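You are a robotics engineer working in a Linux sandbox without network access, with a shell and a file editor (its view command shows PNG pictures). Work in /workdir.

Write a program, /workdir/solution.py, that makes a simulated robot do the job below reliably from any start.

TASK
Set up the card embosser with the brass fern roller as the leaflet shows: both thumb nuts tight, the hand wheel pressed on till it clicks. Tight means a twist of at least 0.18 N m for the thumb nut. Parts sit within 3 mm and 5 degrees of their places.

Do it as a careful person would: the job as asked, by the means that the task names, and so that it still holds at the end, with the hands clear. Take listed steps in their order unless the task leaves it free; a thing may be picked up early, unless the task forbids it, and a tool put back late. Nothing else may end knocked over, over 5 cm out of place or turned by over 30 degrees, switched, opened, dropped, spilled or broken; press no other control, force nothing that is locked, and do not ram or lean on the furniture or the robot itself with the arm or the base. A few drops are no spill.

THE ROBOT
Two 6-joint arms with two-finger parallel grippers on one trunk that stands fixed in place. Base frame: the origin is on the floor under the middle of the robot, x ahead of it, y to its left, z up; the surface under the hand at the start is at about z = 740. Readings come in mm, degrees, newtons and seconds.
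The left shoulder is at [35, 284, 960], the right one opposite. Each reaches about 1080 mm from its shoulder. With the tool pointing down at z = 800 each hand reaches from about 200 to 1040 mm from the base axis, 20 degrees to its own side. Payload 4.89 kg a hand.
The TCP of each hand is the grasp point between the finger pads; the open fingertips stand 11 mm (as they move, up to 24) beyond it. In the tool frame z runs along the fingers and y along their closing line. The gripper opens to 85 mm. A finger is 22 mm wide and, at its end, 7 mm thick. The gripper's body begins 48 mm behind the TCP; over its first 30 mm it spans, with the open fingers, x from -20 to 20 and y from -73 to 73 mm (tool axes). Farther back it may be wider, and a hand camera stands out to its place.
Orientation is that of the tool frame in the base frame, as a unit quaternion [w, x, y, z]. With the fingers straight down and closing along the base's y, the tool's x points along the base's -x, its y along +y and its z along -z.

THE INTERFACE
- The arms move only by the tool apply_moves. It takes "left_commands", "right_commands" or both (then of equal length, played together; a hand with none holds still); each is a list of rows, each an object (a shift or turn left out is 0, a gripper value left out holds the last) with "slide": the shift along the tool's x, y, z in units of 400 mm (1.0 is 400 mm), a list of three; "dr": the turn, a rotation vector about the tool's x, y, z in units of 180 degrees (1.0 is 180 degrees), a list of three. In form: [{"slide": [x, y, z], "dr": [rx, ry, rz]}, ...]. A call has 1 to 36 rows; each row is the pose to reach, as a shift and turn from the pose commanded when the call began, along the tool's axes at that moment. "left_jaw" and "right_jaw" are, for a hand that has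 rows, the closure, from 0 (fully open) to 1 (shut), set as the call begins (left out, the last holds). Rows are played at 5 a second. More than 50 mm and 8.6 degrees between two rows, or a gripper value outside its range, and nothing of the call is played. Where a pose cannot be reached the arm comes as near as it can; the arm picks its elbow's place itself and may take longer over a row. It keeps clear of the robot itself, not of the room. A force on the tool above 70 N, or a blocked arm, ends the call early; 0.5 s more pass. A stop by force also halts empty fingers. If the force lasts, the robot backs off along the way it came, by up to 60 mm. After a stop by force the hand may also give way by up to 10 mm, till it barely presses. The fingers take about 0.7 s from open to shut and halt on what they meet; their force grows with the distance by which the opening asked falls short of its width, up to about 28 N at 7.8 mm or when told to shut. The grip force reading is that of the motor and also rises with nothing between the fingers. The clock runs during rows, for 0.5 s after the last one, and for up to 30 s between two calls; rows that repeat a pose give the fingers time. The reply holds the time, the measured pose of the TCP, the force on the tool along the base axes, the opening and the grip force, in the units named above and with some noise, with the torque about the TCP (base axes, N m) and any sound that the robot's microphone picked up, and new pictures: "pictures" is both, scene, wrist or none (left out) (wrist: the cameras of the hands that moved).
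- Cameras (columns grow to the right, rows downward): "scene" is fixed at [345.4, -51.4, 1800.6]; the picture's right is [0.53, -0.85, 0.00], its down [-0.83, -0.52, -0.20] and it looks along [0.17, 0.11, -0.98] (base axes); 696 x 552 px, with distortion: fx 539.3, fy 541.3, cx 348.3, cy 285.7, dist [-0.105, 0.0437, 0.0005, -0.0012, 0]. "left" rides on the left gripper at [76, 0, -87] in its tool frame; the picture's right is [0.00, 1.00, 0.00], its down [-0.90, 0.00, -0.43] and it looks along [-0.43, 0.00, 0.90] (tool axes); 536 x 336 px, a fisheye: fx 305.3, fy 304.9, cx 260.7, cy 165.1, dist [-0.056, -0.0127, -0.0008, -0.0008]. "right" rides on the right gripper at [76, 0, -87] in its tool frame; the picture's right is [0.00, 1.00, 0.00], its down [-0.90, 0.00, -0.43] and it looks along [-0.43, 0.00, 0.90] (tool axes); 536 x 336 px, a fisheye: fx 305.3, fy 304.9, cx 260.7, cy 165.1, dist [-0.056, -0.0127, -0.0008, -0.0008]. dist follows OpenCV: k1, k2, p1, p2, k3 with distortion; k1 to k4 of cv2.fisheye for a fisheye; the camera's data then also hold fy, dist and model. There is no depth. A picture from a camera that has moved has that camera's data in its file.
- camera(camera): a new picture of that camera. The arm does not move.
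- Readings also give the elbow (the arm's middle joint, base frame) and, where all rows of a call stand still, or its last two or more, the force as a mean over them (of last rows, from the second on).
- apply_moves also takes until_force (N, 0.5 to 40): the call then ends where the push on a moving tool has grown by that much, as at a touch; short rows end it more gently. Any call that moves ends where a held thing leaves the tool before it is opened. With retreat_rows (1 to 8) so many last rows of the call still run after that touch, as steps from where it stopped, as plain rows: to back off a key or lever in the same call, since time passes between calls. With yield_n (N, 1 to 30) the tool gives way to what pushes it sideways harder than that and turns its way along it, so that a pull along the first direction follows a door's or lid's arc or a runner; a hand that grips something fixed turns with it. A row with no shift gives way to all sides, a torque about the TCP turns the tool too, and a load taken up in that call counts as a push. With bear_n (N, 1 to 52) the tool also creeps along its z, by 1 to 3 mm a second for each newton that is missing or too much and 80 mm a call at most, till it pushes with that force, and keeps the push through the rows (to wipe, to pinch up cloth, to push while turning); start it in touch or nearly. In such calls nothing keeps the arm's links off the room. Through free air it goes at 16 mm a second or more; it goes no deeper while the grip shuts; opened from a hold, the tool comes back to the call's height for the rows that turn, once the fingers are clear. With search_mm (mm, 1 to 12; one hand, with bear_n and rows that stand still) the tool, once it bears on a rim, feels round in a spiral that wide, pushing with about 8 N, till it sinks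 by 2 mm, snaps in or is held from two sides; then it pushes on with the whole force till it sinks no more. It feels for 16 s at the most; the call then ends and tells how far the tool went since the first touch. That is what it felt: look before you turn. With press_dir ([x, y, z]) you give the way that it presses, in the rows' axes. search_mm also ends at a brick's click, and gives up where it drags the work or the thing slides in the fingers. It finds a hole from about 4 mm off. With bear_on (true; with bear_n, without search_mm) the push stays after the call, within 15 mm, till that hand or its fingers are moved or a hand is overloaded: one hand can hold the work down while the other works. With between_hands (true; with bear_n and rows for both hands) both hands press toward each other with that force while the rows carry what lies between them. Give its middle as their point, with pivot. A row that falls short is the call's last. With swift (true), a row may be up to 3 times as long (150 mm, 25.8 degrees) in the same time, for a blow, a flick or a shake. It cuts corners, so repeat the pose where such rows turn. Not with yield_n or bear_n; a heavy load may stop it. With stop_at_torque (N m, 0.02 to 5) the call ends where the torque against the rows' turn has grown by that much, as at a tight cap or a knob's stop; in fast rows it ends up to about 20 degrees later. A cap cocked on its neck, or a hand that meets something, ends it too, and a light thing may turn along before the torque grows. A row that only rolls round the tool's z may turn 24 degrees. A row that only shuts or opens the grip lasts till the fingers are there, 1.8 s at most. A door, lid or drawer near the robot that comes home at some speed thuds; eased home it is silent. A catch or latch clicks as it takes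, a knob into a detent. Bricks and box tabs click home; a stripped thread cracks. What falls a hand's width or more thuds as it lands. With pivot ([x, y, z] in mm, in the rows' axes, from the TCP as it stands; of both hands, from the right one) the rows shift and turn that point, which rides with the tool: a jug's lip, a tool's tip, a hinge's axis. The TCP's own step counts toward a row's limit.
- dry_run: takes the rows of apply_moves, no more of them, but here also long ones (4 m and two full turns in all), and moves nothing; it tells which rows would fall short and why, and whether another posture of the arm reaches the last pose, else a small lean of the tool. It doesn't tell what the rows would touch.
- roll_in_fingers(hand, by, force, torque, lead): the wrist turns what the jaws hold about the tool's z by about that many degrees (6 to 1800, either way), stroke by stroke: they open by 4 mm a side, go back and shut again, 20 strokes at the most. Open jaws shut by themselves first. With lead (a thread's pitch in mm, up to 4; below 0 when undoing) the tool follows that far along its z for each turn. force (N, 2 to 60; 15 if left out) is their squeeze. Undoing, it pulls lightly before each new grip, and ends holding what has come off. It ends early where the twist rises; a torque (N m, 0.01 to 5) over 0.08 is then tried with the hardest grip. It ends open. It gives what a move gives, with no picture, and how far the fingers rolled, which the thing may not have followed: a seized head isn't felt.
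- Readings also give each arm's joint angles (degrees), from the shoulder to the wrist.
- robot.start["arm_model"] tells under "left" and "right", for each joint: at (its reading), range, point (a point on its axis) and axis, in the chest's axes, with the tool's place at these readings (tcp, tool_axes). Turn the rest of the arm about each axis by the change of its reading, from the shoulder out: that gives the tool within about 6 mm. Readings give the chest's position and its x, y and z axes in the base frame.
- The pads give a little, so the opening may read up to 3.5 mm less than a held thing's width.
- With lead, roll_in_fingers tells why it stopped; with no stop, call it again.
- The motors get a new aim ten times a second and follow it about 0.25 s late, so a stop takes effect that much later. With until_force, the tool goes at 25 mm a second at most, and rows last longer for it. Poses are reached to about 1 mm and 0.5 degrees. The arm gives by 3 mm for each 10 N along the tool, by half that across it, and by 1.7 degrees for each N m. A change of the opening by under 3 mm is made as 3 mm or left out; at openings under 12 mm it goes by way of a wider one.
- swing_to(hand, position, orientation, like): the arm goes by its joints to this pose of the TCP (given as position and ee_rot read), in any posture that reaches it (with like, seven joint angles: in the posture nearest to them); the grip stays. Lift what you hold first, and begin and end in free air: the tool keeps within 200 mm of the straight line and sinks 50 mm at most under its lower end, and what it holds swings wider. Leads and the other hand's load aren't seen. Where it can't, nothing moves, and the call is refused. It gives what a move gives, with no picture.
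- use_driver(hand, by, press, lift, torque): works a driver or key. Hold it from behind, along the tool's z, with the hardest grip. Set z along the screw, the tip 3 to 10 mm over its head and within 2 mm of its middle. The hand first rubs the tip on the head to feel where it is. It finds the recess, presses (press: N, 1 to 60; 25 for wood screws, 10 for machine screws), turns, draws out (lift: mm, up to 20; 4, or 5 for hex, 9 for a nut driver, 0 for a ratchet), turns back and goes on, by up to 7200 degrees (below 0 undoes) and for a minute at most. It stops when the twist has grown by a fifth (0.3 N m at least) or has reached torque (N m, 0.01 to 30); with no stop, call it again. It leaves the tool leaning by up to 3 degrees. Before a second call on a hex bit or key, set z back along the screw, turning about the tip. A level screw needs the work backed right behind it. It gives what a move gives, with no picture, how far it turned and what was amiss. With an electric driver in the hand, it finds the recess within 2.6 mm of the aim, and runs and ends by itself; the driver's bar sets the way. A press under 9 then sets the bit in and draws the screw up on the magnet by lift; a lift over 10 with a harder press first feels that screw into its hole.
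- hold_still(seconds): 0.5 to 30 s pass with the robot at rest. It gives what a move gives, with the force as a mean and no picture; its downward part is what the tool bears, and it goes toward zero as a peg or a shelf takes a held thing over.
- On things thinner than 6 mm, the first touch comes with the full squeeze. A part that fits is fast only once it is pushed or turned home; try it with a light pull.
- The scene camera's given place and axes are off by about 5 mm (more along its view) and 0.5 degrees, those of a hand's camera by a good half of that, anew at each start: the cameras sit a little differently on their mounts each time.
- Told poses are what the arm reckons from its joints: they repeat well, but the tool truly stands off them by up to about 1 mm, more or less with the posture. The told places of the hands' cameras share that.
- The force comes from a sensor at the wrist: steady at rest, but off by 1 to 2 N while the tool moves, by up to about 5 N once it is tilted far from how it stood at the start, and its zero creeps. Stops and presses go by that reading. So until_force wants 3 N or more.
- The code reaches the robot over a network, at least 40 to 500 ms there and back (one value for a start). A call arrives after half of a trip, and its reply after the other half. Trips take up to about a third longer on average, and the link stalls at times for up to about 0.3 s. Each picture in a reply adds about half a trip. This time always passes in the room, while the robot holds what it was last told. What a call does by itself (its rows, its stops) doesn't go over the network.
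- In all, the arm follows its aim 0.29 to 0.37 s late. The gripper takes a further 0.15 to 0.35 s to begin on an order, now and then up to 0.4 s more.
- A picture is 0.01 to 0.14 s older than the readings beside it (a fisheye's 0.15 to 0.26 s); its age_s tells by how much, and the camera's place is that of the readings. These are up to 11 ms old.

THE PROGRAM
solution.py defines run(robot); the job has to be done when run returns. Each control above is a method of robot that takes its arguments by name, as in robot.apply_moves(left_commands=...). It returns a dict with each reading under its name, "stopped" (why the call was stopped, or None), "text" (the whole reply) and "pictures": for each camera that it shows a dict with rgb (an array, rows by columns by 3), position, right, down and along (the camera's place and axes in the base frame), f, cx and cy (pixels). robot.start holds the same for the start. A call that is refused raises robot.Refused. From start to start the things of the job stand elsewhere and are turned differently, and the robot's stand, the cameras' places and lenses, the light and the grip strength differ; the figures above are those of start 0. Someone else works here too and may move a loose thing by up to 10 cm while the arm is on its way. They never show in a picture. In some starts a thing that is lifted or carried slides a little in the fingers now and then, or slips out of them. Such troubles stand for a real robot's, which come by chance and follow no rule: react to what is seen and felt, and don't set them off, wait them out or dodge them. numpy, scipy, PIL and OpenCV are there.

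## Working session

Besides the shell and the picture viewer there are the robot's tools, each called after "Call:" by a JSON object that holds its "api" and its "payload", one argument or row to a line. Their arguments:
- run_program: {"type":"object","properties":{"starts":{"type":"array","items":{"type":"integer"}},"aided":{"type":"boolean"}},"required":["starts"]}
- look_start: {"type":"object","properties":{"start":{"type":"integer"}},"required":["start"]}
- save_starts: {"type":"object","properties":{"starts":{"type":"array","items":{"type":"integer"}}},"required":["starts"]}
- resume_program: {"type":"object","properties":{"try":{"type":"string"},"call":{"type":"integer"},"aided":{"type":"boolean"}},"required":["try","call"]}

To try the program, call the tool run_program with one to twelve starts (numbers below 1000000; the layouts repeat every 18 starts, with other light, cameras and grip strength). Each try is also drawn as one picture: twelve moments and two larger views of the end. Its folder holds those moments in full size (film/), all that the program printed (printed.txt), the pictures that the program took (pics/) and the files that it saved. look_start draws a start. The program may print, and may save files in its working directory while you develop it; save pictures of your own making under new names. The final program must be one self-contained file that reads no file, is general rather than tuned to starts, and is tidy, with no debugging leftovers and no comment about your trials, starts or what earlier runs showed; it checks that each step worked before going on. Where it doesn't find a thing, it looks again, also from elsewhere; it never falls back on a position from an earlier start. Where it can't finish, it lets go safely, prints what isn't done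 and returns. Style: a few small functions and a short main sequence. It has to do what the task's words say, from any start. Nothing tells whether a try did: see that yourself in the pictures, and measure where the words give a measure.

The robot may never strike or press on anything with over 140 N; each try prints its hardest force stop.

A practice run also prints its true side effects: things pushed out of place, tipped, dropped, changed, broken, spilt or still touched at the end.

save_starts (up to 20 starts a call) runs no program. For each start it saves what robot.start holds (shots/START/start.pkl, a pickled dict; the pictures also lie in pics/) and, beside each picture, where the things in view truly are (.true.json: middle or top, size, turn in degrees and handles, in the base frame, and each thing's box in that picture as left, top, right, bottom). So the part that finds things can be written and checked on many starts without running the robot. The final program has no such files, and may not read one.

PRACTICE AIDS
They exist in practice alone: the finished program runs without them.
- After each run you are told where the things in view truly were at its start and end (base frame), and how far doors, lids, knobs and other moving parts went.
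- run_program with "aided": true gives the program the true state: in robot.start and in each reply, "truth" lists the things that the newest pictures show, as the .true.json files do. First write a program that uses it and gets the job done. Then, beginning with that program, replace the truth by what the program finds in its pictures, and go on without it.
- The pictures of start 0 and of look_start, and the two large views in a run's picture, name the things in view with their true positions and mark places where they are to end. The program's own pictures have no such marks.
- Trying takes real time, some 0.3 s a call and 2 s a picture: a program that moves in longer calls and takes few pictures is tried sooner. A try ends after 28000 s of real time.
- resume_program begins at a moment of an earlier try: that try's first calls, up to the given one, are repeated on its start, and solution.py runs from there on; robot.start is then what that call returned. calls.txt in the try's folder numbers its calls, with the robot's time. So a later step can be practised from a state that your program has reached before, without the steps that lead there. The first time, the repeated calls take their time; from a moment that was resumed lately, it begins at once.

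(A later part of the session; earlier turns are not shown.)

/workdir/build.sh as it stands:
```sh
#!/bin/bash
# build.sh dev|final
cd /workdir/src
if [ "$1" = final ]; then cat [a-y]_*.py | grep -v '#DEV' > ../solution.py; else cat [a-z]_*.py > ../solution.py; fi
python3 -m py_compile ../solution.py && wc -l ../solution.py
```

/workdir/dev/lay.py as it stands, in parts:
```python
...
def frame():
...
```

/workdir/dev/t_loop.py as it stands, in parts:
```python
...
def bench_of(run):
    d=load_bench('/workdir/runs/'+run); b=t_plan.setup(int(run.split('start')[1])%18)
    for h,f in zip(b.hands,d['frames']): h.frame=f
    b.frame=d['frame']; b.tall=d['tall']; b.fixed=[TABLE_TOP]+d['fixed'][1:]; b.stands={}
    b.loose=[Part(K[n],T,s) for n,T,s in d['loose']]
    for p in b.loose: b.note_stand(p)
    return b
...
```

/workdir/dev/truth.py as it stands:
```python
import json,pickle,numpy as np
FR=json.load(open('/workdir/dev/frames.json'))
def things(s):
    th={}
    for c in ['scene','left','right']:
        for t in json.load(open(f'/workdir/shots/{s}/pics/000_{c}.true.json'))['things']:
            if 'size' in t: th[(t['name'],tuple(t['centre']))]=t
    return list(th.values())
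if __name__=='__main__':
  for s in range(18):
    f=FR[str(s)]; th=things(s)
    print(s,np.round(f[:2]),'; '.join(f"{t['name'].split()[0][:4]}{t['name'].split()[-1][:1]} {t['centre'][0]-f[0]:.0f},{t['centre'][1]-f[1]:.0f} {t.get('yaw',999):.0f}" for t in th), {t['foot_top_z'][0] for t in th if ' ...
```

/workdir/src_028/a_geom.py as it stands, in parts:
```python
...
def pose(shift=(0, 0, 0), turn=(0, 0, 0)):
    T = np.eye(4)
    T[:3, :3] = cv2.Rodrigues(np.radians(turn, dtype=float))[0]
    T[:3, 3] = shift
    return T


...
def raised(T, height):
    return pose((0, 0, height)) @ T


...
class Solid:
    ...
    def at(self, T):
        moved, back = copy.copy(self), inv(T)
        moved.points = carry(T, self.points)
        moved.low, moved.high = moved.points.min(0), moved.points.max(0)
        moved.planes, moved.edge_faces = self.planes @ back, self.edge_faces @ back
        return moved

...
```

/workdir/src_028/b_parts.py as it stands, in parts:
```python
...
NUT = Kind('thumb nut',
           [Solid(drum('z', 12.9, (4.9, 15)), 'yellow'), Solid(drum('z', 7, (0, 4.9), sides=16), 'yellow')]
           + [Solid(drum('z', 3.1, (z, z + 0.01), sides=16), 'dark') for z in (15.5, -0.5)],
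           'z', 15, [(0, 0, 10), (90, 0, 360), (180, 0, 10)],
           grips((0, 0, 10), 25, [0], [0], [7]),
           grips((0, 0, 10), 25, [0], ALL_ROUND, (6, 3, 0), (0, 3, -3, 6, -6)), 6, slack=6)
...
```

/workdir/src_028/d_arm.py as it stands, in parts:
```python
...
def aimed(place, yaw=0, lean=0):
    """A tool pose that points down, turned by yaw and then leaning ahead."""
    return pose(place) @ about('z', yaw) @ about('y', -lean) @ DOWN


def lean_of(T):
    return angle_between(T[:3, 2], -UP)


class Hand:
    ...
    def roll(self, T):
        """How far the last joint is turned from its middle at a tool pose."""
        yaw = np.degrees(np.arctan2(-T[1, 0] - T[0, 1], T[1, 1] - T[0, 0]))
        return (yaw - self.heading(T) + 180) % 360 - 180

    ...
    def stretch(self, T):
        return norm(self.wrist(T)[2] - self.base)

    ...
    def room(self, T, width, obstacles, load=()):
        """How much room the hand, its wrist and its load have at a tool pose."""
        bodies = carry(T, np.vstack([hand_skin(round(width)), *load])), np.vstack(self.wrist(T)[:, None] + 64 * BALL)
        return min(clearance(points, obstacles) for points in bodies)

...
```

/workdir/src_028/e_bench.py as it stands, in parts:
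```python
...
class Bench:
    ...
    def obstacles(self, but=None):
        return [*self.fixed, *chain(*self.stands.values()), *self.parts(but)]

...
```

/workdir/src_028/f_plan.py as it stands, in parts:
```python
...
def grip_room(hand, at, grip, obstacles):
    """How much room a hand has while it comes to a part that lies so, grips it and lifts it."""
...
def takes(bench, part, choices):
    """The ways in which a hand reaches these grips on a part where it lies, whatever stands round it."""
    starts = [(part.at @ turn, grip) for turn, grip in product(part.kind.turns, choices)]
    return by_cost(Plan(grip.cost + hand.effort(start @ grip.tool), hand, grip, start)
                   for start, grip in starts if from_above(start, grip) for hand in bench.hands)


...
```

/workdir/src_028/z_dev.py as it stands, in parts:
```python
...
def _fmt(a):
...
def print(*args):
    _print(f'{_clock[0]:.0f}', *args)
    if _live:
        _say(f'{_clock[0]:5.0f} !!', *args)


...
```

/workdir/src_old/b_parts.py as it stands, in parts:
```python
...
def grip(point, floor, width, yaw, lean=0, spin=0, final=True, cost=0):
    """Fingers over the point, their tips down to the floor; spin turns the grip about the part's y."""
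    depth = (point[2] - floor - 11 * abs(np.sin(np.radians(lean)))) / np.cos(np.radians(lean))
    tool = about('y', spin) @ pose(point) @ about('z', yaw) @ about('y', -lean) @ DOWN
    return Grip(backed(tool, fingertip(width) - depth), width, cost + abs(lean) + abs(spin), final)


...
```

```bash
cd /workdir; cat dev/refit.py dev/t_loop.py dev/t_map.py dev/v12.py dev/v14.py dev/mkstate.py dev/exp6.py
```

```text
import sys, pickle, glob, cv2, numpy as np
sys.path.insert(0,'/workdir')
import solution as S
from solution import *
from builtins import print
K={k.name:k for k,_ in STEPS}
def sol(ds):
    out=[]
    for d in ds:
        s=Solid.__new__(Solid); s.__dict__=d; out.append(s)
    return out
def load(f):
    d=pickle.load(open(f,'rb'))
    d['views']=[View(v[0],v[1],v[2],sol(v[3])) if len(v)==4 else View(v[0],np.array(v[0]['position'])-((0.9,0.6,-0.15) if v[1][0,3]>1 or 'k002' in f else (-0.4,-0.35,0.9)),v[1],sol(v[2])) for v in d['views']]
    for k in('solids','blockers','tall'):
        if k in d: d[k]=sol(d[k])
    if 'kind' in d:
        b=Bench.__new__(Bench); b.frame=d['frame']; b.tall=d['tall']; b.fixed=sol(d['fixed']) if 'fixed' in d else [TABLE_TOP]+b.tall
        b.stands={}; b.loose=[Part(K[n],T) for n,T in d['loose']]; b.fitted=[Part(K[n],T) for n,T in d['fitted']]
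        d['bench']=b; d['part']=Part(K[d['kind']],d['at']); d['seat']=STEPS[min(len(b.fitted),7)][1]
    return d
def overlay(view, solids, T, blockers=(), scale=2, reach=2, marks=True):
    image = cv2.resize(view.lens['rgb'], None, fx=scale, fy=scale, interpolation=cv2.INTER_CUBIC)[..., ::-1].copy()
    if not marks: return image
    C, local = inv(view.at) @ T, placed([*blockers,*view.fingers], inv(T))
    points, paints, edge, normal = edges_near(view, solids, C, reach, local)
    px=view.pixels(carry(C, points)); miss = abs(((px - edge) * normal).sum(1))
    for p, m, n in zip((px + 0.5) * scale - 0.5, miss, normal):
        cv2.circle(image, tuple(int(round(v)) for v in p), 1, (255,0,255) if not n.any() else (0, 255, 0) if m < 1 else (255, 200, 0), -1)
    return image
def crop(view,solids,T,blockers=(),scale=5,pad=14,reach=2,marks=True,flip=True):
    im=overlay(view,solids,T,blockers,scale,reach,marks)
    px=view.pixels(carry(inv(view.at)@T,np.vstack([s.points for s in solids])))
    a=np.maximum(px.min(0)-pad,0).astype(int)*scale; b=(px.max(0)+pad).astype(int)*scale
    im=im[a[1]:b[1],a[0]:b[0]]
    return im
def row(ims,out=None):
    h=max(i.shape[0] for i in ims)
    im=np.hstack([np.pad(i,((0,h-i.shape[0]),(0,4),(0,0))) for i in ims])
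    if out: cv2.imwrite(out,im)
    return im
def grid(ims,cols,out):
    rows=[row(ims[i:i+cols]) for i in range(0,len(ims),cols)]
    w=max(r.shape[1] for r in rows)
    cv2.imwrite(out,np.vstack([np.pad(r,((0,4),(0,w-r.shape[1]),(0,0))) for r in rows]))


def load_bench(run):
    d=pickle.load(open(run+'/bench.pkl','rb'))
    d['mount']=dict(zip(('left','right'),d['mounts']))
    d['looks']=[(n,c,View(v[0],v[1],d['mount'][n],sol(v[3]))) for n,c,v in d['looks']]
    d['tall']=sol(d['tall']); d['fixed']=sol(d['fixed'])
    return d
from refit import *
import t_plan
def bench_of(run):
    d=load_bench('/workdir/runs/'+run); b=t_plan.setup(int(run.split('start')[1])%18)
    for h,f in zip(b.hands,d['frames']): h.frame=f
    b.frame=d['frame']; b.tall=d['tall']; b.fixed=[TABLE_TOP]+d['fixed'][1:]; b.stands={}
    b.loose=[Part(K[n],T,s) for n,T,s in d['loose']]
    for p in b.loose: b.note_stand(p)
    return b
if __name__=='__main__':
  for run,k in (('027_start138','k066'),('027_start141','k020')):
    b=bench_of(run); d=load(glob.glob(f'/workdir/runs/{run}/{k}_inspect.pkl')[0])
    part=d['part']; part.at=d['seen'][0]; b.loose=d['bench'].loose+[part]; seat=dict(STEPS)[part.kind]
    obstacles=b.obstacles(part); places=free_places(b,part); others=[s for s in obstacles if s is not TABLE_TOP]
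    print(run,S._fmt(part.at),len(places),[tuple((p-b.frame[:3,3]).round()[:2]) for p in places])
    for plan in by_cost(islice(turnings(b,part,0,obstacles),12)):
        T=plan.goal@plan.grip.tool
        res=[(grip_room(plan.hand,raised(g,DROP),plan.grip,obstacles)) for g in [pose(places[0],(0,0,yaw))@plan.goal for yaw in range(0,360,30)]]
        print(plan.hand.name,round(plan.cost),plan.grip.width,'lean',round(lean_of(plan.start@plan.grip.tool)),round(lean_of(T)),'cam z',round(T[2,0],2),'table room',round(plan.hand.room(pose(places[0])@raised(T,DROP),plan.grip.opening,[TABLE_TOP]),1),np.round(res))
"""t_map.py run kind : where on the bench a part can be taken with the embosser built so far"""
from refit import *
import t_plan
from multiprocessing import Pool
def bench_of(run):
    d=load_bench('/workdir/runs/'+run); b=t_plan.setup(int(run.split('start')[1])%18)
    for h,f in zip(b.hands,d['frames']): h.frame=f
    b.frame=d['frame']; b.tall=d['tall']; b.fixed=[TABLE_TOP]+d['fixed'][1:]; b.stands={}
    b.loose=[Part(K[n],T,s) for n,T,s in d['loose']]
    for p in b.loose: b.note_stand(p)
    return b
b=bench_of(sys.argv[1]); idx=int(sys.argv[2]); kind,seat=STEPS[idx]
b.fitted=[Part(k,b.frame@s) for k,s in STEPS[:idx]]; b.loose=[p for p in b.loose if p.kind is WHEEL]
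def one(xy):
    part=Part(kind,pose((*(b.frame[:2,3]+xy),740),(0,0,(xy[0]*7+xy[1]*3)%180))@kind.lying(0,0))
    if clearance(carry(part.at,kind.skin),[s for s in b.obstacles() if s is not TABLE_TOP])<0.5: return '#'
    if plan_fitting(b,part,seat,b.obstacles(part),1): return '.'
    try: plan_moving(b,part,seat); return 'm'
    except Trouble: return 'X'
if __name__=='__main__':
    ys=list(range(140,-281,-20))
    print('frame',b.frame[:3,3].round(),'leaflet',(b.tall[-1].points.min(0)-b.frame[:3,3]).round(),(b.tall[-1].points.max(0)-b.frame[:3,3]).round())
    with Pool(2) as P:
        for x in range(145,-96,-20): print(f'{x:5d}',' '.join(P.map(one,[(x,y) for y in ys])),flush=True)
from refit import *
ims=[]
for f in sys.argv[1:]:
    d=load(f)
    if 'kind' in d:
        T=d['seen'][0] if d['seen'] else d['at']; so=d['part'].kind.solids; bl=d['bench'].covers()
    else: T=d['result'][0]; so=d['solids']; bl=d['blockers']
    for v in d['views']:
        ims.append(crop(v,so,T,bl,scale=3,pad=25))
grid(ims,3,'/workdir/pics/a.png')
from refit import *
import collections,re
res=collections.defaultdict(list)
for f in sorted(sum((glob.glob('/workdir/runs/'+a+'_inspect.pkl') for a in sys.argv[2:]),[])):
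    d=load(f)
    if not re.search(sys.argv[1],d['kind']) or not d['seen']: continue
    r=recognise(d['bench'],d['views'],d['part'],d['bench'].frame@d['seat'])
    if not r: print(f[14:32],'LOST',S._fmt(d['seen'])); continue
    res[d['kind']].append((round(d['seen'][1],2),round(r.score,2)))
    if apart(r.at,d['seen'][0])>2 or r.kind.askance(r.at,d['seen'][0])>5: print(f[14:32],d['kind'],S._fmt(d['seen']),'->',S._fmt((r.at,r.score)))
for k,v in res.items(): v=np.array(v); print(k,len(v),'min',v.min(0),'p10',np.percentile(v,10,axis=0).round(2),'mean',v.mean(0).round(2))
"""mkstate.py run : prints code that rebuilds a bench on resume."""
import pickle, sys, numpy as np
d = pickle.load(open(f'/workdir/runs/{sys.argv[1]}/bench.pkl', 'rb'))
L = lambda a: 'np.array(' + repr(np.round(a, 5).tolist()) + ')'
print(f'''

def resumed(robot):
    robot.start.setdefault('arm_model', {{n: {{'point': [[60, s * 420, 0]]}} for n, s in (('left', 1), ('right', -1))}})
    robot.start['pictures'] = {{**robot.camera(camera='right')['pictures'], **robot.camera(camera='left')['pictures']}}
    bench = Bench(robot)
    bench.frame = {L(d['frame'])}
    for hand, frame, mount in zip(bench.hands, [{L(d['frames'][0])}, {L(d['frames'][1])}], [{L(d['mounts'][0])}, {L(d['mounts'][1])}]):
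        hand.frame, hand.mount = frame, mount
    bench.tall = [Solid(p, c) for p, c in {[(np.round(s['points'], 2).tolist(), s['paint']) for s in d['tall']]!r}]
    bench.fixed = [TABLE_TOP] + [Solid(p, c) for p, c in {[(np.round(s['points'], 2).tolist(), s['paint']) for s in d['fixed'][1:]]!r}]
    kinds = {{k.name: k for k, _ in STEPS}}
    bench.loose = [Part(kinds[n], np.array(at), s) for n, at, s in {[(n, np.round(at, 5).tolist(), float(s)) for n, at, s in d['loose']]!r}]
    for part in bench.loose:
        bench.note_stand(part)
    return bench
''')


def resumed(robot):
    robot.start.setdefault('arm_model', {n: {'point': [[60, s * 420, 0]]} for n, s in (('left', 1), ('right', -1))})
    robot.start['pictures'] = {**robot.camera(camera='right')['pictures'], **robot.camera(camera='left')['pictures']}
    bench = Bench(robot)
    bench.frame = np.array([[1.0, -0.00262, 0.0, 685.11003], [0.00262, 1.0, 0.0, -75.45741], [0.0, 0.0, 1.0, 740.0], [0.0, 0.0, 0.0, 1.0]])
    for hand, frame, mount in zip(bench.hands, [np.array([[1.0, 0.00071, 0.0, 684.71596], [-0.00071, 1.0, 0.0, -74.97382], [0.0, 0.0, 1.0, 740.0], [0.0, 0.0, 0.0, 1.0]]), np.array([[1.0, -0.00262, 0.0, 685.11003], [0.00262, 1.0, 0.0, -75.45741], [0.0, 0.0, 1.0, 740.0], [0.0, 0.0, 0.0, 1.0]])], [np.array([[0.99999, -0.00044, -0.00493, -2.21402], [0.00046, 1.0, 0.00273, -30.66343], [0.00493, -0.00273, 0.99998, -108.14232], [0.0, 0.0, 0.0, 1.0]]), np.array([[1.0, -0.0025, -0.0015, -3.07121], [0.00251, 0.99998, 0.00504, -34.35075], [0.00149, -0.00504, 0.99999, -107.9284], [0.0, 0.0, 0.0, 1.0]])]):
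        hand.frame, hand.mount = frame, mount
    bench.tall = [Solid(p, c) for p, c in [([[635.71, -150.19, 740.0], [635.71, -150.19, 751.0], [635.31, -0.99, 740.0], [635.31, -0.99, 751.0], [734.91, -149.93, 740.0], [734.91, -149.93, 751.0], [734.51, -0.73, 740.0], [734.51, -0.73, 751.0]], 'green'), ([[674.23, -27.19, 751.0], [674.23, -27.19, 774.0], [674.2, -13.69, 751.0], [674.2, -13.69, 774.0], [695.73, -27.13, 751.0], [695.73, -27.13, 774.0], [695.7, -13.63, 751.0], [695.7, -13.63, 774.0]], 'green'), ([[674.49, -123.79, 751.0], [674.49, -123.79, 774.0], [674.52, -137.29, 751.0], [674.52, -137.29, 774.0], [695.99, -123.73, 751.0], [695.99, -123.73, 774.0], [696.02, -137.23, 751.0], [696.02, -137.23, 774.0]], 'green'), ([[695.73, -27.13, 751.0], [695.7, -13.63, 751.0], [695.73, -27.13, 851.7], [695.7, -13.63, 851.7], [698.18, -27.12, 854.1], [698.15, -13.62, 854.1], [713.68, -27.08, 854.1], [713.65, -13.58, 854.1], [713.68, -27.08, 751.0], [713.65, -13.58, 751.0]], 'green'), ([[695.99, -123.73, 751.0], [696.02, -137.23, 751.0], [695.99, -123.73, 851.7], [696.02, -137.23, 851.7], [698.44, -123.72, 854.1], [698.47, -137.22, 854.1], [713.94, -123.68, 854.1], [713.97, -137.18, 854.1], [713.94, -123.68, 751.0], [713.97, -137.18, 751.0]], 'green'), ([[674.23, -27.19, 751.0], [674.2, -13.69, 751.0], [674.23, -27.19, 851.7], [674.2, -13.69, 851.7], [671.78, -27.19, 854.1], [671.75, -13.69, 854.1], [656.28, -27.23, 854.1], [656.25, -13.73, 854.1], [656.28, -27.23, 751.0], [656.25, -13.73, 751.0]], 'green'), ([[674.49, -123.79, 751.0], [674.52, -137.29, 751.0], [674.49, -123.79, 851.7], [674.52, -137.29, 851.7], [672.04, -123.79, 854.1], [672.07, -137.29, 854.1], [656.54, -123.83, 854.1], [656.57, -137.33, 854.1], [656.54, -123.83, 751.0], [656.57, -137.33, 751.0]], 'green'), ([[713.68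, -27.08, 751.0], [713.65, -13.58, 751.0], [713.68, -27.08, 789.5], [713.65, -13.58, 789.5], [722.78, -27.06, 751.0], [722.75, -13.56, 751.0]], 'green'), ([[713.94, -123.68, 751.0], [713.97, -137.18, 751.0], [713.94, -123.68, 789.5], [713.97, -137.18, 789.5], [723.04, -123.66, 751.0], [723.07, -137.16, 751.0]], 'green'), ([[656.28, -27.23, 751.0], [656.25, -13.73, 751.0], [656.28, -27.23, 789.5], [656.25, -13.73, 789.5], [647.18, -27.26, 751.0], [647.15, -13.76, 751.0]], 'green'), ([[656.54, -123.83, 751.0], [656.57, -137.33, 751.0], [656.54, -123.83, 789.5], [656.57, -137.33, 789.5], [647.44, -123.86, 751.0], [647.47, -137.36, 751.0]], 'green'), ([[729.43, -45.14, 751.0], [728.85, -42.99, 751.0], [727.27, -41.42, 751.0], [725.12, -40.85, 751.0], [722.97, -41.43, 751.0], [721.4, -43.01, 751.0], [720.83, -45.16, 751.0], [721.41, -47.31, 751.0], [722.99, -48.88, 751.0], [725.14, -49.45, 751.0], [727.29, -48.87, 751.0], [728.86, -47.29, 751.0], [729.43, -45.14, 753.8], [728.85, -42.99, 753.8], [727.27, -41.42, 753.8], [725.12, -40.85, 753.8], [722.97, -41.43, 753.8], [721.4, -43.01, 753.8], [720.83, -45.16, 753.8], [721.41, -47.31, 753.8], [722.99, -48.88, 753.8], [725.14, -49.45, 753.8], [727.29, -48.87, 753.8], [728.86, -47.29, 753.8]], 'steel'), ([[729.59, -105.54, 751.0], [729.01, -103.39, 751.0], [727.43, -101.82, 751.0], [725.28, -101.25, 751.0], [723.13, -101.83, 751.0], [721.56, -103.41, 751.0], [720.99, -105.56, 751.0], [721.57, -107.71, 751.0], [723.15, -109.28, 751.0], [725.3, -109.85, 751.0], [727.45, -109.27, 751.0], [729.02, -107.69, 751.0], [729.59, -105.54, 753.8], [729.01, -103.39, 753.8], [727.43, -101.82, 753.8], [725.28, -101.25, 753.8], [723.13, -101.83, 753.8], [721.56, -103.41, 753.8], [720.99, -105.56, 753.8], [721.57, -107.71, 753.8], [723.15, -109.28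, 753.8], [725.3, -109.85, 753.8], [727.45, -109.27, 753.8], [729.02, -107.69, 753.8]], 'steel'), ([[649.23, -45.35, 751.0], [648.65, -43.2, 751.0], [647.07, -41.63, 751.0], [644.92, -41.06, 751.0], [642.77, -41.64, 751.0], [641.2, -43.22, 751.0], [640.63, -45.37, 751.0], [641.21, -47.52, 751.0], [642.79, -49.09, 751.0], [644.94, -49.66, 751.0], [647.09, -49.08, 751.0], [648.66, -47.5, 751.0], [649.23, -45.35, 753.8], [648.65, -43.2, 753.8], [647.07, -41.63, 753.8], [644.92, -41.06, 753.8], [642.77, -41.64, 753.8], [641.2, -43.22, 753.8], [640.63, -45.37, 753.8], [641.21, -47.52, 753.8], [642.79, -49.09, 753.8], [644.94, -49.66, 753.8], [647.09, -49.08, 753.8], [648.66, -47.5, 753.8]], 'steel'), ([[649.39, -105.75, 751.0], [648.81, -103.6, 751.0], [647.23, -102.03, 751.0], [645.08, -101.46, 751.0], [642.93, -102.04, 751.0], [641.36, -103.62, 751.0], [640.79, -105.77, 751.0], [641.37, -107.92, 751.0], [642.95, -109.49, 751.0], [645.1, -110.06, 751.0], [647.25, -109.48, 751.0], [648.82, -107.9, 751.0], [649.39, -105.75, 753.8], [648.81, -103.6, 753.8], [647.23, -102.03, 753.8], [645.08, -101.46, 753.8], [642.93, -102.04, 753.8], [641.36, -103.62, 753.8], [640.79, -105.77, 753.8], [641.37, -107.92, 753.8], [642.95, -109.49, 753.8], [645.1, -110.06, 753.8], [647.25, -109.48, 753.8], [648.82, -107.9, 753.8]], 'steel'), ([[707.97, -20.4, 854.0], [707.56, -18.9, 854.0], [706.46, -17.8, 854.0], [704.96, -17.41, 854.0], [703.46, -17.81, 854.0], [702.36, -18.91, 854.0], [701.97, -20.41, 854.0], [702.37, -21.91, 854.0], [703.47, -23.01, 854.0], [704.97, -23.41, 854.0], [706.47, -23.0, 854.0], [707.57, -21.9, 854.0], [707.97, -20.4, 867.3], [707.56, -18.9, 867.3], [706.46, -17.8, 867.3], [704.96, -17.41, 867.3], [703.46, -17.81, 867.3], [702.36, -18.91, 867.3], [701.97, -20.41, 867.3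], [702.37, -21.91, 867.3], [703.47, -23.01, 867.3], [704.97, -23.41, 867.3], [706.47, -23.0, 867.3], [707.57, -21.9, 867.3]], 'steel'), ([[668.25, -130.5, 854.0], [667.85, -129.0, 854.0], [666.75, -127.91, 854.0], [665.25, -127.51, 854.0], [663.75, -127.92, 854.0], [662.65, -129.02, 854.0], [662.25, -130.52, 854.0], [662.66, -132.02, 854.0], [663.76, -133.11, 854.0], [665.26, -133.51, 854.0], [666.76, -133.1, 854.0], [667.86, -132.0, 854.0], [668.25, -130.5, 867.3], [667.85, -129.0, 867.3], [666.75, -127.91, 867.3], [665.25, -127.51, 867.3], [663.75, -127.92, 867.3], [662.65, -129.02, 867.3], [662.25, -130.52, 867.3], [662.66, -132.02, 867.3], [663.76, -133.11, 867.3], [665.26, -133.51, 867.3], [666.76, -133.1, 867.3], [667.86, -132.0, 867.3]], 'steel'), ([[749.8, -198.08, 744.0], [762.12, 221.74, 744.0], [898.74, -202.45, 1006.0], [911.06, 217.37, 1006.0], [902.74, -202.57, 1004.0], [915.05, 217.25, 1004.0], [753.8, -198.2, 742.0], [766.12, 221.62, 742.0]], 'steel')]]
    bench.fixed = [TABLE_TOP] + [Solid(p, c) for p, c in [([[998.47, -974.64, 640.0], [998.47, -974.64, 1640.0], [993.75, 825.35, 640.0], [993.75, 825.35, 1640.0], [1387.47, -973.62, 640.0], [1387.47, -973.62, 1640.0], [1382.75, 826.37, 640.0], [1382.75, 826.37, 1640.0]], None), ([[635.71, -150.19, 740.0], [635.71, -150.19, 751.0], [635.31, -0.99, 740.0], [635.31, -0.99, 751.0], [734.91, -149.93, 740.0], [734.91, -149.93, 751.0], [734.51, -0.73, 740.0], [734.51, -0.73, 751.0]], 'green'), ([[674.23, -27.19, 751.0], [674.23, -27.19, 774.0], [674.2, -13.69, 751.0], [674.2, -13.69, 774.0], [695.73, -27.13, 751.0], [695.73, -27.13, 774.0], [695.7, -13.63, 751.0], [695.7, -13.63, 774.0]], 'green'), ([[674.49, -123.79, 751.0], [674.49, -123.79, 774.0], [674.52, -137.29, 751.0], [674.52, -137.29, 774.0], [695.99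, -123.73, 751.0], [695.99, -123.73, 774.0], [696.02, -137.23, 751.0], [696.02, -137.23, 774.0]], 'green'), ([[695.73, -27.13, 751.0], [695.7, -13.63, 751.0], [695.73, -27.13, 851.7], [695.7, -13.63, 851.7], [698.18, -27.12, 854.1], [698.15, -13.62, 854.1], [713.68, -27.08, 854.1], [713.65, -13.58, 854.1], [713.68, -27.08, 751.0], [713.65, -13.58, 751.0]], 'green'), ([[695.99, -123.73, 751.0], [696.02, -137.23, 751.0], [695.99, -123.73, 851.7], [696.02, -137.23, 851.7], [698.44, -123.72, 854.1], [698.47, -137.22, 854.1], [713.94, -123.68, 854.1], [713.97, -137.18, 854.1], [713.94, -123.68, 751.0], [713.97, -137.18, 751.0]], 'green'), ([[674.23, -27.19, 751.0], [674.2, -13.69, 751.0], [674.23, -27.19, 851.7], [674.2, -13.69, 851.7], [671.78, -27.19, 854.1], [671.75, -13.69, 854.1], [656.28, -27.23, 854.1], [656.25, -13.73, 854.1], [656.28, -27.23, 751.0], [656.25, -13.73, 751.0]], 'green'), ([[674.49, -123.79, 751.0], [674.52, -137.29, 751.0], [674.49, -123.79, 851.7], [674.52, -137.29, 851.7], [672.04, -123.79, 854.1], [672.07, -137.29, 854.1], [656.54, -123.83, 854.1], [656.57, -137.33, 854.1], [656.54, -123.83, 751.0], [656.57, -137.33, 751.0]], 'green'), ([[713.68, -27.08, 751.0], [713.65, -13.58, 751.0], [713.68, -27.08, 789.5], [713.65, -13.58, 789.5], [722.78, -27.06, 751.0], [722.75, -13.56, 751.0]], 'green'), ([[713.94, -123.68, 751.0], [713.97, -137.18, 751.0], [713.94, -123.68, 789.5], [713.97, -137.18, 789.5], [723.04, -123.66, 751.0], [723.07, -137.16, 751.0]], 'green'), ([[656.28, -27.23, 751.0], [656.25, -13.73, 751.0], [656.28, -27.23, 789.5], [656.25, -13.73, 789.5], [647.18, -27.26, 751.0], [647.15, -13.76, 751.0]], 'green'), ([[656.54, -123.83, 751.0], [656.57, -137.33, 751.0], [656.54, -123.83, 789.5], [656.57, -137.33, 789.5], [647.44, -123.86, 751.0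], [647.47, -137.36, 751.0]], 'green'), ([[729.43, -45.14, 751.0], [728.85, -42.99, 751.0], [727.27, -41.42, 751.0], [725.12, -40.85, 751.0], [722.97, -41.43, 751.0], [721.4, -43.01, 751.0], [720.83, -45.16, 751.0], [721.41, -47.31, 751.0], [722.99, -48.88, 751.0], [725.14, -49.45, 751.0], [727.29, -48.87, 751.0], [728.86, -47.29, 751.0], [729.43, -45.14, 753.8], [728.85, -42.99, 753.8], [727.27, -41.42, 753.8], [725.12, -40.85, 753.8], [722.97, -41.43, 753.8], [721.4, -43.01, 753.8], [720.83, -45.16, 753.8], [721.41, -47.31, 753.8], [722.99, -48.88, 753.8], [725.14, -49.45, 753.8], [727.29, -48.87, 753.8], [728.86, -47.29, 753.8]], 'steel'), ([[729.59, -105.54, 751.0], [729.01, -103.39, 751.0], [727.43, -101.82, 751.0], [725.28, -101.25, 751.0], [723.13, -101.83, 751.0], [721.56, -103.41, 751.0], [720.99, -105.56, 751.0], [721.57, -107.71, 751.0], [723.15, -109.28, 751.0], [725.3, -109.85, 751.0], [727.45, -109.27, 751.0], [729.02, -107.69, 751.0], [729.59, -105.54, 753.8], [729.01, -103.39, 753.8], [727.43, -101.82, 753.8], [725.28, -101.25, 753.8], [723.13, -101.83, 753.8], [721.56, -103.41, 753.8], [720.99, -105.56, 753.8], [721.57, -107.71, 753.8], [723.15, -109.28, 753.8], [725.3, -109.85, 753.8], [727.45, -109.27, 753.8], [729.02, -107.69, 753.8]], 'steel'), ([[649.23, -45.35, 751.0], [648.65, -43.2, 751.0], [647.07, -41.63, 751.0], [644.92, -41.06, 751.0], [642.77, -41.64, 751.0], [641.2, -43.22, 751.0], [640.63, -45.37, 751.0], [641.21, -47.52, 751.0], [642.79, -49.09, 751.0], [644.94, -49.66, 751.0], [647.09, -49.08, 751.0], [648.66, -47.5, 751.0], [649.23, -45.35, 753.8], [648.65, -43.2, 753.8], [647.07, -41.63, 753.8], [644.92, -41.06, 753.8], [642.77, -41.64, 753.8], [641.2, -43.22, 753.8], [640.63, -45.37, 753.8], [641.21, -47.52, 753.8], [642.79, -49.09, 753.8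], [644.94, -49.66, 753.8], [647.09, -49.08, 753.8], [648.66, -47.5, 753.8]], 'steel'), ([[649.39, -105.75, 751.0], [648.81, -103.6, 751.0], [647.23, -102.03, 751.0], [645.08, -101.46, 751.0], [642.93, -102.04, 751.0], [641.36, -103.62, 751.0], [640.79, -105.77, 751.0], [641.37, -107.92, 751.0], [642.95, -109.49, 751.0], [645.1, -110.06, 751.0], [647.25, -109.48, 751.0], [648.82, -107.9, 751.0], [649.39, -105.75, 753.8], [648.81, -103.6, 753.8], [647.23, -102.03, 753.8], [645.08, -101.46, 753.8], [642.93, -102.04, 753.8], [641.36, -103.62, 753.8], [640.79, -105.77, 753.8], [641.37, -107.92, 753.8], [642.95, -109.49, 753.8], [645.1, -110.06, 753.8], [647.25, -109.48, 753.8], [648.82, -107.9, 753.8]], 'steel'), ([[707.97, -20.4, 854.0], [707.56, -18.9, 854.0], [706.46, -17.8, 854.0], [704.96, -17.41, 854.0], [703.46, -17.81, 854.0], [702.36, -18.91, 854.0], [701.97, -20.41, 854.0], [702.37, -21.91, 854.0], [703.47, -23.01, 854.0], [704.97, -23.41, 854.0], [706.47, -23.0, 854.0], [707.57, -21.9, 854.0], [707.97, -20.4, 867.3], [707.56, -18.9, 867.3], [706.46, -17.8, 867.3], [704.96, -17.41, 867.3], [703.46, -17.81, 867.3], [702.36, -18.91, 867.3], [701.97, -20.41, 867.3], [702.37, -21.91, 867.3], [703.47, -23.01, 867.3], [704.97, -23.41, 867.3], [706.47, -23.0, 867.3], [707.57, -21.9, 867.3]], 'steel'), ([[668.25, -130.5, 854.0], [667.85, -129.0, 854.0], [666.75, -127.91, 854.0], [665.25, -127.51, 854.0], [663.75, -127.92, 854.0], [662.65, -129.02, 854.0], [662.25, -130.52, 854.0], [662.66, -132.02, 854.0], [663.76, -133.11, 854.0], [665.26, -133.51, 854.0], [666.76, -133.1, 854.0], [667.86, -132.0, 854.0], [668.25, -130.5, 867.3], [667.85, -129.0, 867.3], [666.75, -127.91, 867.3], [665.25, -127.51, 867.3], [663.75, -127.92, 867.3], [662.65, -129.02, 867.3], [662.25, -130.52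, 867.3], [662.66, -132.02, 867.3], [663.76, -133.11, 867.3], [665.26, -133.51, 867.3], [666.76, -133.1, 867.3], [667.86, -132.0, 867.3]], 'steel'), ([[747.8, -198.02, 740.0], [760.12, 221.8, 740.0], [898.74, -202.45, 1008.0], [911.06, 217.37, 1008.0], [924.73, -203.21, 995.0], [937.04, 216.61, 995.0], [777.79, -198.9, 740.0], [790.11, 220.92, 740.0]], None), ([[749.8, -198.08, 740.0], [749.8, -198.08, 744.0], [762.12, 221.74, 740.0], [762.12, 221.74, 744.0], [942.72, -203.74, 740.0], [942.72, -203.74, 744.0], [955.04, 216.08, 740.0], [955.04, 216.08, 744.0]], None), ([[811.54, -139.87, 740.0], [811.54, -139.87, 845.0], [820.33, 160.0, 740.0], [820.33, 160.0, 845.0], [944.48, -143.77, 740.0], [944.48, -143.77, 845.0], [953.28, 156.1, 740.0], [953.28, 156.1, 845.0]], None)]]
    kinds = {k.name: k for k, _ in STEPS}
    bench.loose = [Part(kinds[n], np.array(at), s) for n, at, s in [('thumb nut', [[0.99864, 0.05209, 0.0, 834.71854], [-0.05209, 0.99864, 0.0, -332.0785], [0.0, 0.0, 1.0, 740.5], [0.0, 0.0, 0.0, 1.0]], 0.9611728377446984), ('thumb nut', [[0.97915, 0.20316, 0.0, 555.83585], [-0.20316, 0.97915, 0.0, -92.62529], [0.0, 0.0, 1.0, 740.5], [0.0, 0.0, 0.0, 1.0]], 0.9553571428571429), ('pressure block', [[-0.0, -0.40655, 0.91363, 629.45577], [0.0, -0.91363, -0.40655, -437.16452], [1.0, 0.0, 0.0, 754.8], [0.0, 0.0, 0.0, 1.0]], 0.7939798979529454), ('pressure block', [[-0.01216, 0.99993, 0.0, 580.67048], [-0.99993, -0.01216, 0.0, -18.8352], [0.0, 0.0, 1.0, 739.8], [0.0, 0.0, 0.0, 1.0]], 0.7764448206056549), ('rubber roller', [[0.97055, 0.24088, 0.0, 546.97413], [-0.24088, 0.97055, 0.0, 214.98501], [0.0, 0.0, 1.0, 772.0], [0.0, 0.0, 0.0, 1.0]], 0.8272727272727274), ('hand wheel', [[0.91719, -0.39845, 0.0, 911.42687], [0.39845, 0.91719, 0.0, -370.11044], [0.0, 0.0, 1.0, 772.0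], [0.0, 0.0, 0.0, 1.0]], 0.5794573643410853), ('bridge plate', [[0.45686, 0.88954, 0.0, 663.9926], [-0.88954, 0.45686, 0.0, -346.54478], [0.0, 0.0, 1.0, 740.0], [0.0, 0.0, 0.0, 1.0]], 0.9935677530017153), ('fern roller', [[0.96906, 0.24683, 0.0, 616.98863], [-0.24683, 0.96906, 0.0, 197.2107], [0.0, 0.0, 1.0, 772.0], [0.0, 0.0, 0.0, 1.0]], 0.5899521531100479)]]
    for part in bench.loose:
        bench.note_stand(part)
    return bench


def run(robot):
    bench = resumed(robot)
    bench.loose = []
    bench.fitted = [Part(k, bench.frame @ s) for k, s in STEPS]
    for i in (5, 6):
        nut, seat = bench.fitted[i], STEPS[i][1]
        hand, grip, at = fastening(bench, nut, seat, NUT.fitting)
        at = at @ about('z', -90 + 0)
        bench.travel(hand, backed(at @ grip.tool, 25), 31)
        idle = hand.torque[2]
        close_on(hand, raised(at, 1), grip, 31)
        w0 = hand.width
        # find the flats without turning the nut
        best = (hand.width, at)
        for turn in (11, 22, 33):
            if best[0] < 24.3:
                break
            let_go(hand, 31, 22)
            close_on(hand, raised(at @ about('z', turn), 1), grip, 31)
            best = min(best, (hand.width, at @ about('z', turn)), key=lambda b: b[0])
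        let_go(hand, 31, 22)
        close_on(hand, raised(best[1], 1), grip, 31)
        log('EXP nut', i, hand.name, hand.width, hand.torque[2] - idle)
        out = []
        for k in range(24):
            turn_about(hand, hand.at, -3, 8)
            out.append(f'{hand.torque[2] - idle:.2f}')
        log('EXP undo', out, hand.width)
        out = []
        for k in range(24):
            turn_about(hand, hand.at, 3, 8)
            out.append(f'{hand.torque[2] - idle:.2f}')
        log('EXP redo', out, hand.width)
        let_go(hand, 31, 25)
```

```bash
cd /workdir; sed -n 38,44p runs/028_start149/log.txt | cut -c1-330; grep -n -E "^ *[0-9]+ " runs/028_start149/calls.txt | awk '$3>=425 || 1' | head -0; head -3 runs/028_start149/calls.txt | cut -c1-300; grep -n -E "4[4-9][0-9]\.[0-9]" runs/028_start149/calls.txt | cut -c1-260 | head -20; cat dev/t_plan.py | head -50
```

```text
   [k014_inspect]   479    stopped: stopped in row 19 (left hand): the force on the tool passed its limit at 70 N (the readings are from 
  479 !! Trying again: the left hand was stopped on its way.
  490 recognise rubber roller <729.6 189.4 772.0 | 0.0 0.0 30.3> ((0.79, <730.1 189.5 772.0 | 0.0 0.0 30.0>))
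   [k015_inspect]   490 in seat? 285.27 30.26 <-105.4 264.8 -12.0 | 0.0 0.0 30.3>
   [k016_take]   494 take left rubber roller 0.81 <0.5 -0.5 0.0 | 0.0 0.0 -0.0> tool <730.8 189.3 786.3 | 90.0 155.9 0.0> 0.00
  499   gripped <0.6 0.4 0.1 | -0.1 -0.1 0.1> 35.50 27.50 [-0.60 0.30 -0.10]
   [k017_hold]   505   hold 0.64 <0.1 0.0 -0.6 | 0.0 0.0 0.0> 0.65 <0.3 -0.0 -0.9 | 0.0 0.4 0.0>
1 3.2 s apply_moves
2 6.2 s apply_moves
3 7.2 s apply_moves
76:76 440.3 s apply_moves
77:77 474.4 s apply_moves
78:78 478.8 s apply_moves
79:79 484.4 s apply_moves
80:80 485.4 s apply_moves
81:81 489.4 s apply_moves
82:82 490.3 s apply_moves
83:83 492.9 s apply_moves
84:84 493.9 s apply_moves
85:85 496.9 s apply_moves
86:86 498.8 s apply_moves
import sys,time,pickle
sys.path.insert(0,'/workdir'); sys.path.insert(0,'/workdir/dev')
import solution as S
from solution import *
from truth import things,FR
K={k.name:k for k,_ in STEPS}
class R:
    Refused=KeyError
    def __init__(s,st): s.start=st
def play(self,poses,width=None,**o):
    prev=self.at
    for T in poses:
        d=inv(prev)@T; assert norm(d[:3,3])<50 and norm(turn_of(d))<8.6,(d,); prev=T
        if self.load:
            p=carry(inv(self.frame),(T@self.hold)[:3,3]); stats['minx']=min(stats['minx'],p[0]); stats['maxz']=max(stats['maxz'],p[2]); stats['rows']+=1
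    self.at=poses[-1]
    if width is not None: self.width=width
Hand.play=play; Hand.look=lambda s:None
stats=dict(minx=0,maxz=0,rows=0)
def setup(s):
    b=Bench(R(pickle.load(open(f'/workdir/shots/{s}/start.pkl','rb'))))
    b.frame=pose((*FR[str(s)][:2],741))
    for h in b.hands: h.frame=b.frame
    leaf=b.frame@pose((86,0,0))
    for t in things(s):
        n=t['name']; c=t['centre']; y=t.get('yaw',0)
        if n=='embosser leaflet': leaf=pose((c[0]-102,c[1],740),(0,0,y+90))
        if n not in K: continue
        k=K[n]
        if k in(RUBBER,FERN):
            T=pose(c,(0,0,y))
            if k is RUBBER: T=T@pose((0,8.5,0))
        elif k is WHEEL: T=pose(c,(0,0,y+180))
        elif k is NUT: T=pose((*c[:2],740))
        else: T=pose((*c[:2],740),(0,0,y+90))
        b.loose.append(Part(k,T,0.8))
        b.fixed+=placed({FERN:CRADLE,WHEEL:CHOCK}.get(k,[]),T)
    b.tall=placed(FRAME,b.frame)+placed(LEAFLET,leaf)
    b.fixed+=placed(FRAME,b.frame)+[WALL.at(b.frame)]+placed(LEAFLET_BULK,leaf)
    return b
def step(b,part,seat):
    kind=part.kind; out=[]
    for _ in range(6):
        t=time.time()
        n=len(close_views(b,part))
        f=plan_fitting(b,part,seat,b.obstacles(part)); p=f or plan_moving(b,part,seat)
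        h,g=p.hand,p.grip
        room=grip_room(h,p.start,g,b.obstacles(part))
        b.travel(h,backed(p.start@g.tool,STAND_OFF),g.opening)
        h.at=raised(p.start@g.tool,LIFT); h.load=part; h.hold=inv(g.tool); h.width=g.width
```

View /workdir/runs/028_start149/film.png

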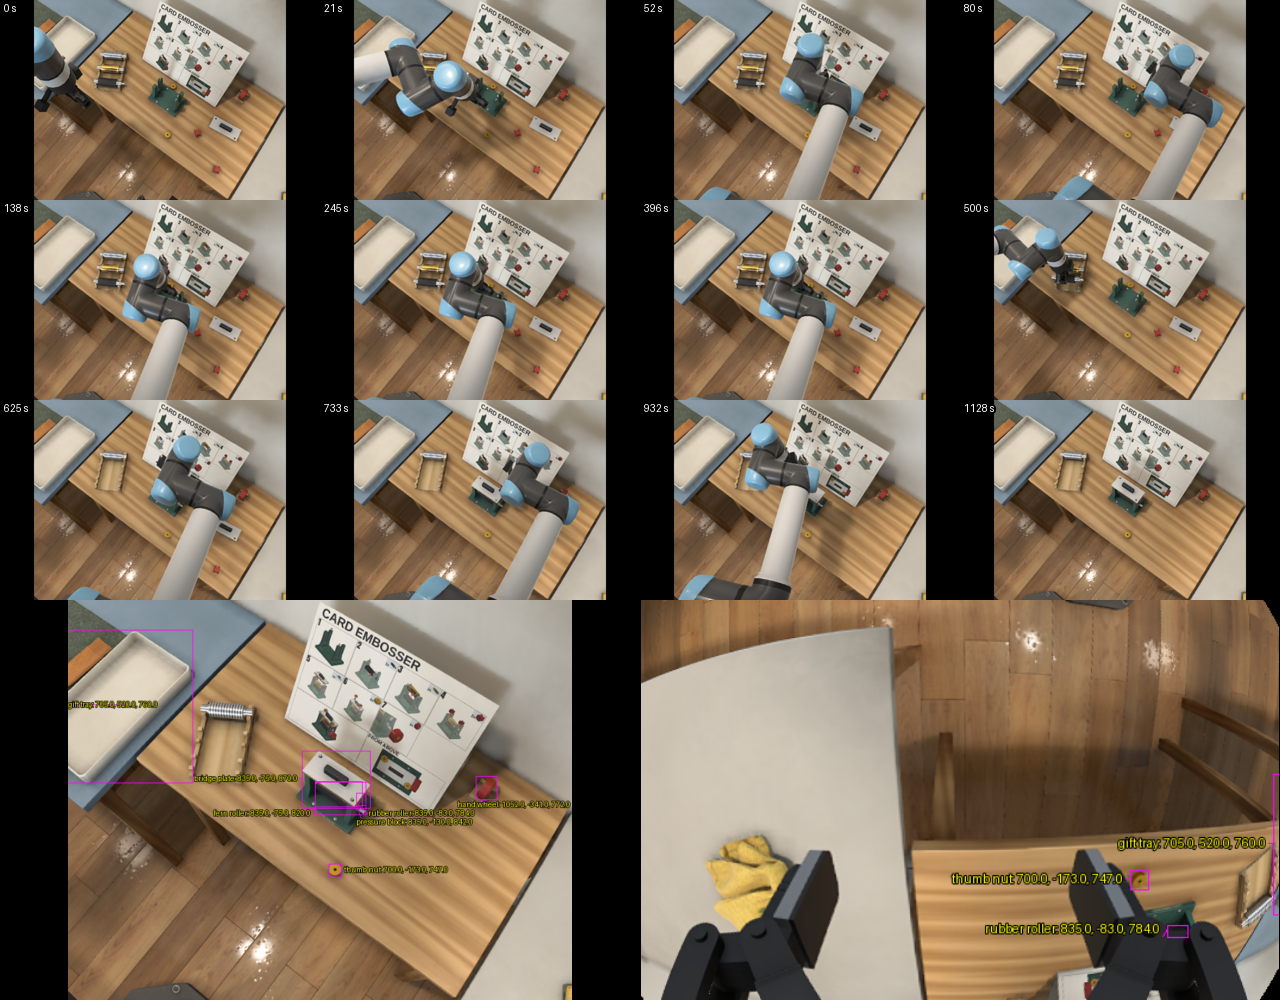

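```bash
cd /workdir; cat > solution.py <<'E'
def run(robot):
    for k, v in robot.start.items():
        if k not in ('pictures', 'arm_model'):
            print(k, v)
    robot.camera(camera='scene'); robot.camera(camera='left')
E
```

```text
(no output)
```

Call:
{"api": "resume_program", "payload": {
  "try": "028_start149",
  "call": 78
}}

```text
start 149: the program ran to its end; ended at 479 s after 2 calls; force stops 1, the hardest at 70 N; side effects: none; picture: runs/029_start149/film.png
truly, at the start (base frame, mm): rubber roller middle [735.0, 183.0, 772.0], turned 30.0 degrees; fern roller middle [793.0, 226.0, 772.0], turned 30.0 degrees; pressure block middle [703.0, -423.0, 752.0], turned 111.0 degrees; pressure block middle [784.0, -272.0, 752.0], turned 140.0 degrees; bridge plate middle [875.0, -359.0, 755.0], turned -83.0 degrees; thumb nut middle [900.0, -59.0, 747.0], turned -7.0 degrees; thumb nut middle [700.0, -173.0, 747.0], turned -54.0 degrees; hand wheel middle [1052.0, -341.0, 772.0], turned 176.0 degrees
truly, at the end (base frame, mm): rubber roller middle [735.0, 183.0, 772.0], turned 30.0 degrees; fern roller middle [793.0, 226.0, 772.0], turned 30.0 degrees; pressure block middle [703.0, -423.0, 752.0], turned 111.0 degrees; pressure block middle [784.0, -272.0, 752.0], turned 140.0 degrees; bridge plate middle [875.0, -359.0, 755.0], turned -83.0 degrees; thumb nut middle [898.0, -46.0, 747.0], turned -8.0 degrees; thumb nut middle [700.0, -173.0, 747.0], turned -54.0 degrees; hand wheel middle [1052.0, -341.0, 772.0], turned 176.0 degrees; embosser leaflet middle [1029.0, -60.0, 873.0], turned -90.0 degrees; roller cradle middle [794.0, 227.0, 757.0], turned -60.0 degrees; ribbed roller middle [855.0, 263.0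, 772.0], turned 30.0 degrees; chock block middle [1050.0, -341.0, 746.0], turned -93.0 degrees
stopped stopped in row 19 (left hand): the force on the tool passed its limit at 70 N (the readings are from after the stop); the commanded pose is now the measured one
text clock: 478.8
left_position: [818.4, -8.4, 870.4]
left_ee_rot: [0.063, 0.226, 0.959, -0.156]
left_force: [-3.1, 1.3, 4.0]
left_ft_torque: [0.05, 0.08, -0.13]
left_gripper_width: 41.5
left_grasp_force: 1.1
left_joint angles: [15.7, 53.8, 0.0, 55.0, 117.1, 72.4, -9.6]
left_elbow: [387.8, 320.1, 1210.9]
right_position: [440.1, -470.2, 1059.2]
right_ee_rot: [0.001, 0.0, 1.0, 0.0]
right_force: [-0.5, 0.1, 0.3]
right_ft_torque: [0.01, -0.08, -0.01]
right_gripper_width: 85.2
right_grasp_force: 0.0
right_joint angles: [-28.0, -17.5, 0.0, 116.9, 99.5, 89.9, -28.0]
right_elbow: [-48.7, -354.2, 1364.8]
left joints allow a turn about the tool's z of: [160.0, -180.0]
chest position: [-0.3, 0.1, 959.9]
chest axes: [[1.0, -0.0001, 0.0002], [0.0001, 1.0, -0.0001], [-0.0002, 0.0001, 1.0]]
stops so far: 1, the hardest at 70 N
stopped in row 19 (left hand): the force on the tool passed its limit at 70 N (the readings are from after the stop); the commanded pose is now the measured one
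clock 478.8
left_position [818.4, -8.4, 870.4]
left_ee_rot [0.063, 0.226, 0.959, -0.156]
left_force [-3.1, 1.3, 4.0]
left_ft_torque [0.05, 0.08, -0.13]
left_gripper_width 41.5
left_grasp_force 1.1
left_joint angles [15.7, 53.8, 0.0, 55.0, 117.1, 72.4, -9.6]
left_elbow [387.8, 320.1, 1210.9]
right_position [440.1, -470.2, 1059.2]
right_ee_rot [0.001, 0.0, 1.0, 0.0]
right_force [-0.5, 0.1, 0.3]
right_ft_torque [0.01, -0.08, -0.01]
right_gripper_width 85.2
right_grasp_force 0.0
right_joint angles [-28.0, -17.5, 0.0, 116.9, 99.5, 89.9, -28.0]
right_elbow [-48.7, -354.2, 1364.8]
left joints allow a turn about the tool's z of [160.0, -180.0]
chest position [-0.3, 0.1, 959.9]
chest axes [[1.0, -0.0001, 0.0002], [0.0001, 1.0, -0.0001], [-0.0002, 0.0001, 1.0]]
stops so far 1, the hardest at 70 N
stopped in row 19 (left hand) the force on the tool passed its limit at 70 N (the readings are from after the stop); the commanded pose is now the measured one
```

```bash
cd /workdir; ./build.sh dev; cd dev; cat > t_n5.py <<'E'
from t_loop import *
b=bench_of('028_start149')
nut=[p for p in b.loose if p.kind is NUT and p.at[0,3]>850][0]
nut.at=pose((899.6,-59.9,740.5))
print(S._fmt(b.frame))
obs=b.obstacles(nut)
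names={}
for i,s in enumerate(obs): names[id(s)]=f'{i}:{(s.low-b.frame[:3,3]).round()}{(s.high-b.frame[:3,3]).round()}'
res=[]
for p in takes(b,nut,NUT.moving):
    r=grip_room(p.hand,p.start,p.grip,obs)
    res.append((r,p))
res.sort(key=lambda a:-a[0])
for r,p in res[:14]:
    T=p.start@p.grip.tool
    worst=min(obs[1:],key=lambda s:grip_room(p.hand,p.start,p.grip,[s]))
    print(round(r,1),p.hand.name,round(p.cost),p.grip.cost,S._fmt(T),'lean',round(lean_of(T)),'xaxis',T[:3,0].round(2),'stretch',round(p.hand.stretch(T)),round(p.hand.stretch(raised(T,40))),names[id(worst)])
for h in b.hands:
    for yaw in (0,90,180,270):
        T=aimed((900,-60,769),yaw); print(h.name,yaw,round(h.stretch(T)),round(h.roll(T)),round(h.room(T,37,obs[1:]),1))
E
python3 t_n5.py
```

```text
1475 ../solution.py
<835.1 -75.2 740.0 | 0.0 0.0 0.2>
3.8 right 46 6 <899.6 -59.9 768.8 | 0.0 180.0 0.0> lean 0 xaxis [-1.  0. -0.] stretch 805 809 2:[-50. -75.   0.][50. 75. 11.]
3.8 right 55 15 <899.6 -59.9 771.8 | 0.0 180.0 0.0> lean 0 xaxis [-1.  0. -0.] stretch 806 809 2:[-50. -75.   0.][50. 75. 11.]
0.8 right 48 9 <896.6 -59.9 768.8 | 0.0 180.0 0.0> lean 0 xaxis [-1.  0. -0.] stretch 803 806 2:[-50. -75.   0.][50. 75. 11.]
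0.8 right 57 18 <896.6 -59.9 771.8 | 0.0 180.0 0.0> lean 0 xaxis [-1.  0. -0.] stretch 803 807 2:[-50. -75.   0.][50. 75. 11.]
0.8 right 66 27 <896.6 -59.9 774.8 | 0.0 180.0 0.0> lean 0 xaxis [-1.  0. -0.] stretch 803 807 2:[-50. -75.   0.][50. 75. 11.]
-0.2 right 70 27 <896.3 -59.0 774.7 | 175.0 -23.0 23.0> lean 15 xaxis [ 0.93 -0.25  0.26] stretch 755 758 5:[11. 48. 11.][ 29.  62. 114.]
-0.2 right 73 30 <899.1 -59.8 775.5 | 175.0 -23.0 23.0> lean 15 xaxis [ 0.93 -0.25  0.26] stretch 758 760 5:[11. 48. 11.][ 29.  62. 114.]
-0.5 right 65 27 <896.7 -60.7 774.8 | 23.5 -178.5 0.0> lean 0 xaxis [-0.97 -0.26 -0.  ] stretch 803 807 2:[-50. -75.   0.][50. 75. 11.]
-0.5 right 67 27 <896.7 -59.1 774.8 | 23.5 178.5 0.0> lean 0 xaxis [-0.97  0.26 -0.  ] stretch 803 807 2:[-50. -75.   0.][50. 75. 11.]
-0.5 right 68 30 <893.6 -59.9 774.8 | 0.0 180.0 0.0> lean 0 xaxis [-1.  0. -0.] stretch 800 804 2:[-50. -75.   0.][50. 75. 11.]
-0.5 right 68 27 <897.0 -58.4 774.8 | 46.6 173.9 0.0> lean 0 xaxis [-0.87  0.5  -0.  ] stretch 804 808 2:[-50. -75.   0.][50. 75. 11.]
-0.5 right 69 30 <893.8 -58.3 774.8 | 23.5 178.5 0.0> lean 0 xaxis [-0.97  0.26 -0.  ] stretch 801 805 2:[-50. -75.   0.][50. 75. 11.]
-0.5 right 69 27 <897.5 -57.8 774.8 | 68.9 166.3 0.0> lean 0 xaxis [-0.71  0.71 -0.  ] stretch 805 809 2:[-50. -75.   0.][50. 75. 11.]
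-0.5 right 70 27 <899.6 -62.9 774.8 | 127.3 -127.3 0.0> lean 0 xaxis [-0. -1. -0.] stretch 805 808 2:[-50. -75.   0.][50. 75. 11.]
left 0 860 22 4.2
left 90 860 112 -5.2
left 180 860 -158 -3.4
left 270 860 -68 -5.2
right 0 806 -15 4.2
right 90 806 75 -5.2
right 180 806 165 -3.4
right 270 806 -105 -5.2
```

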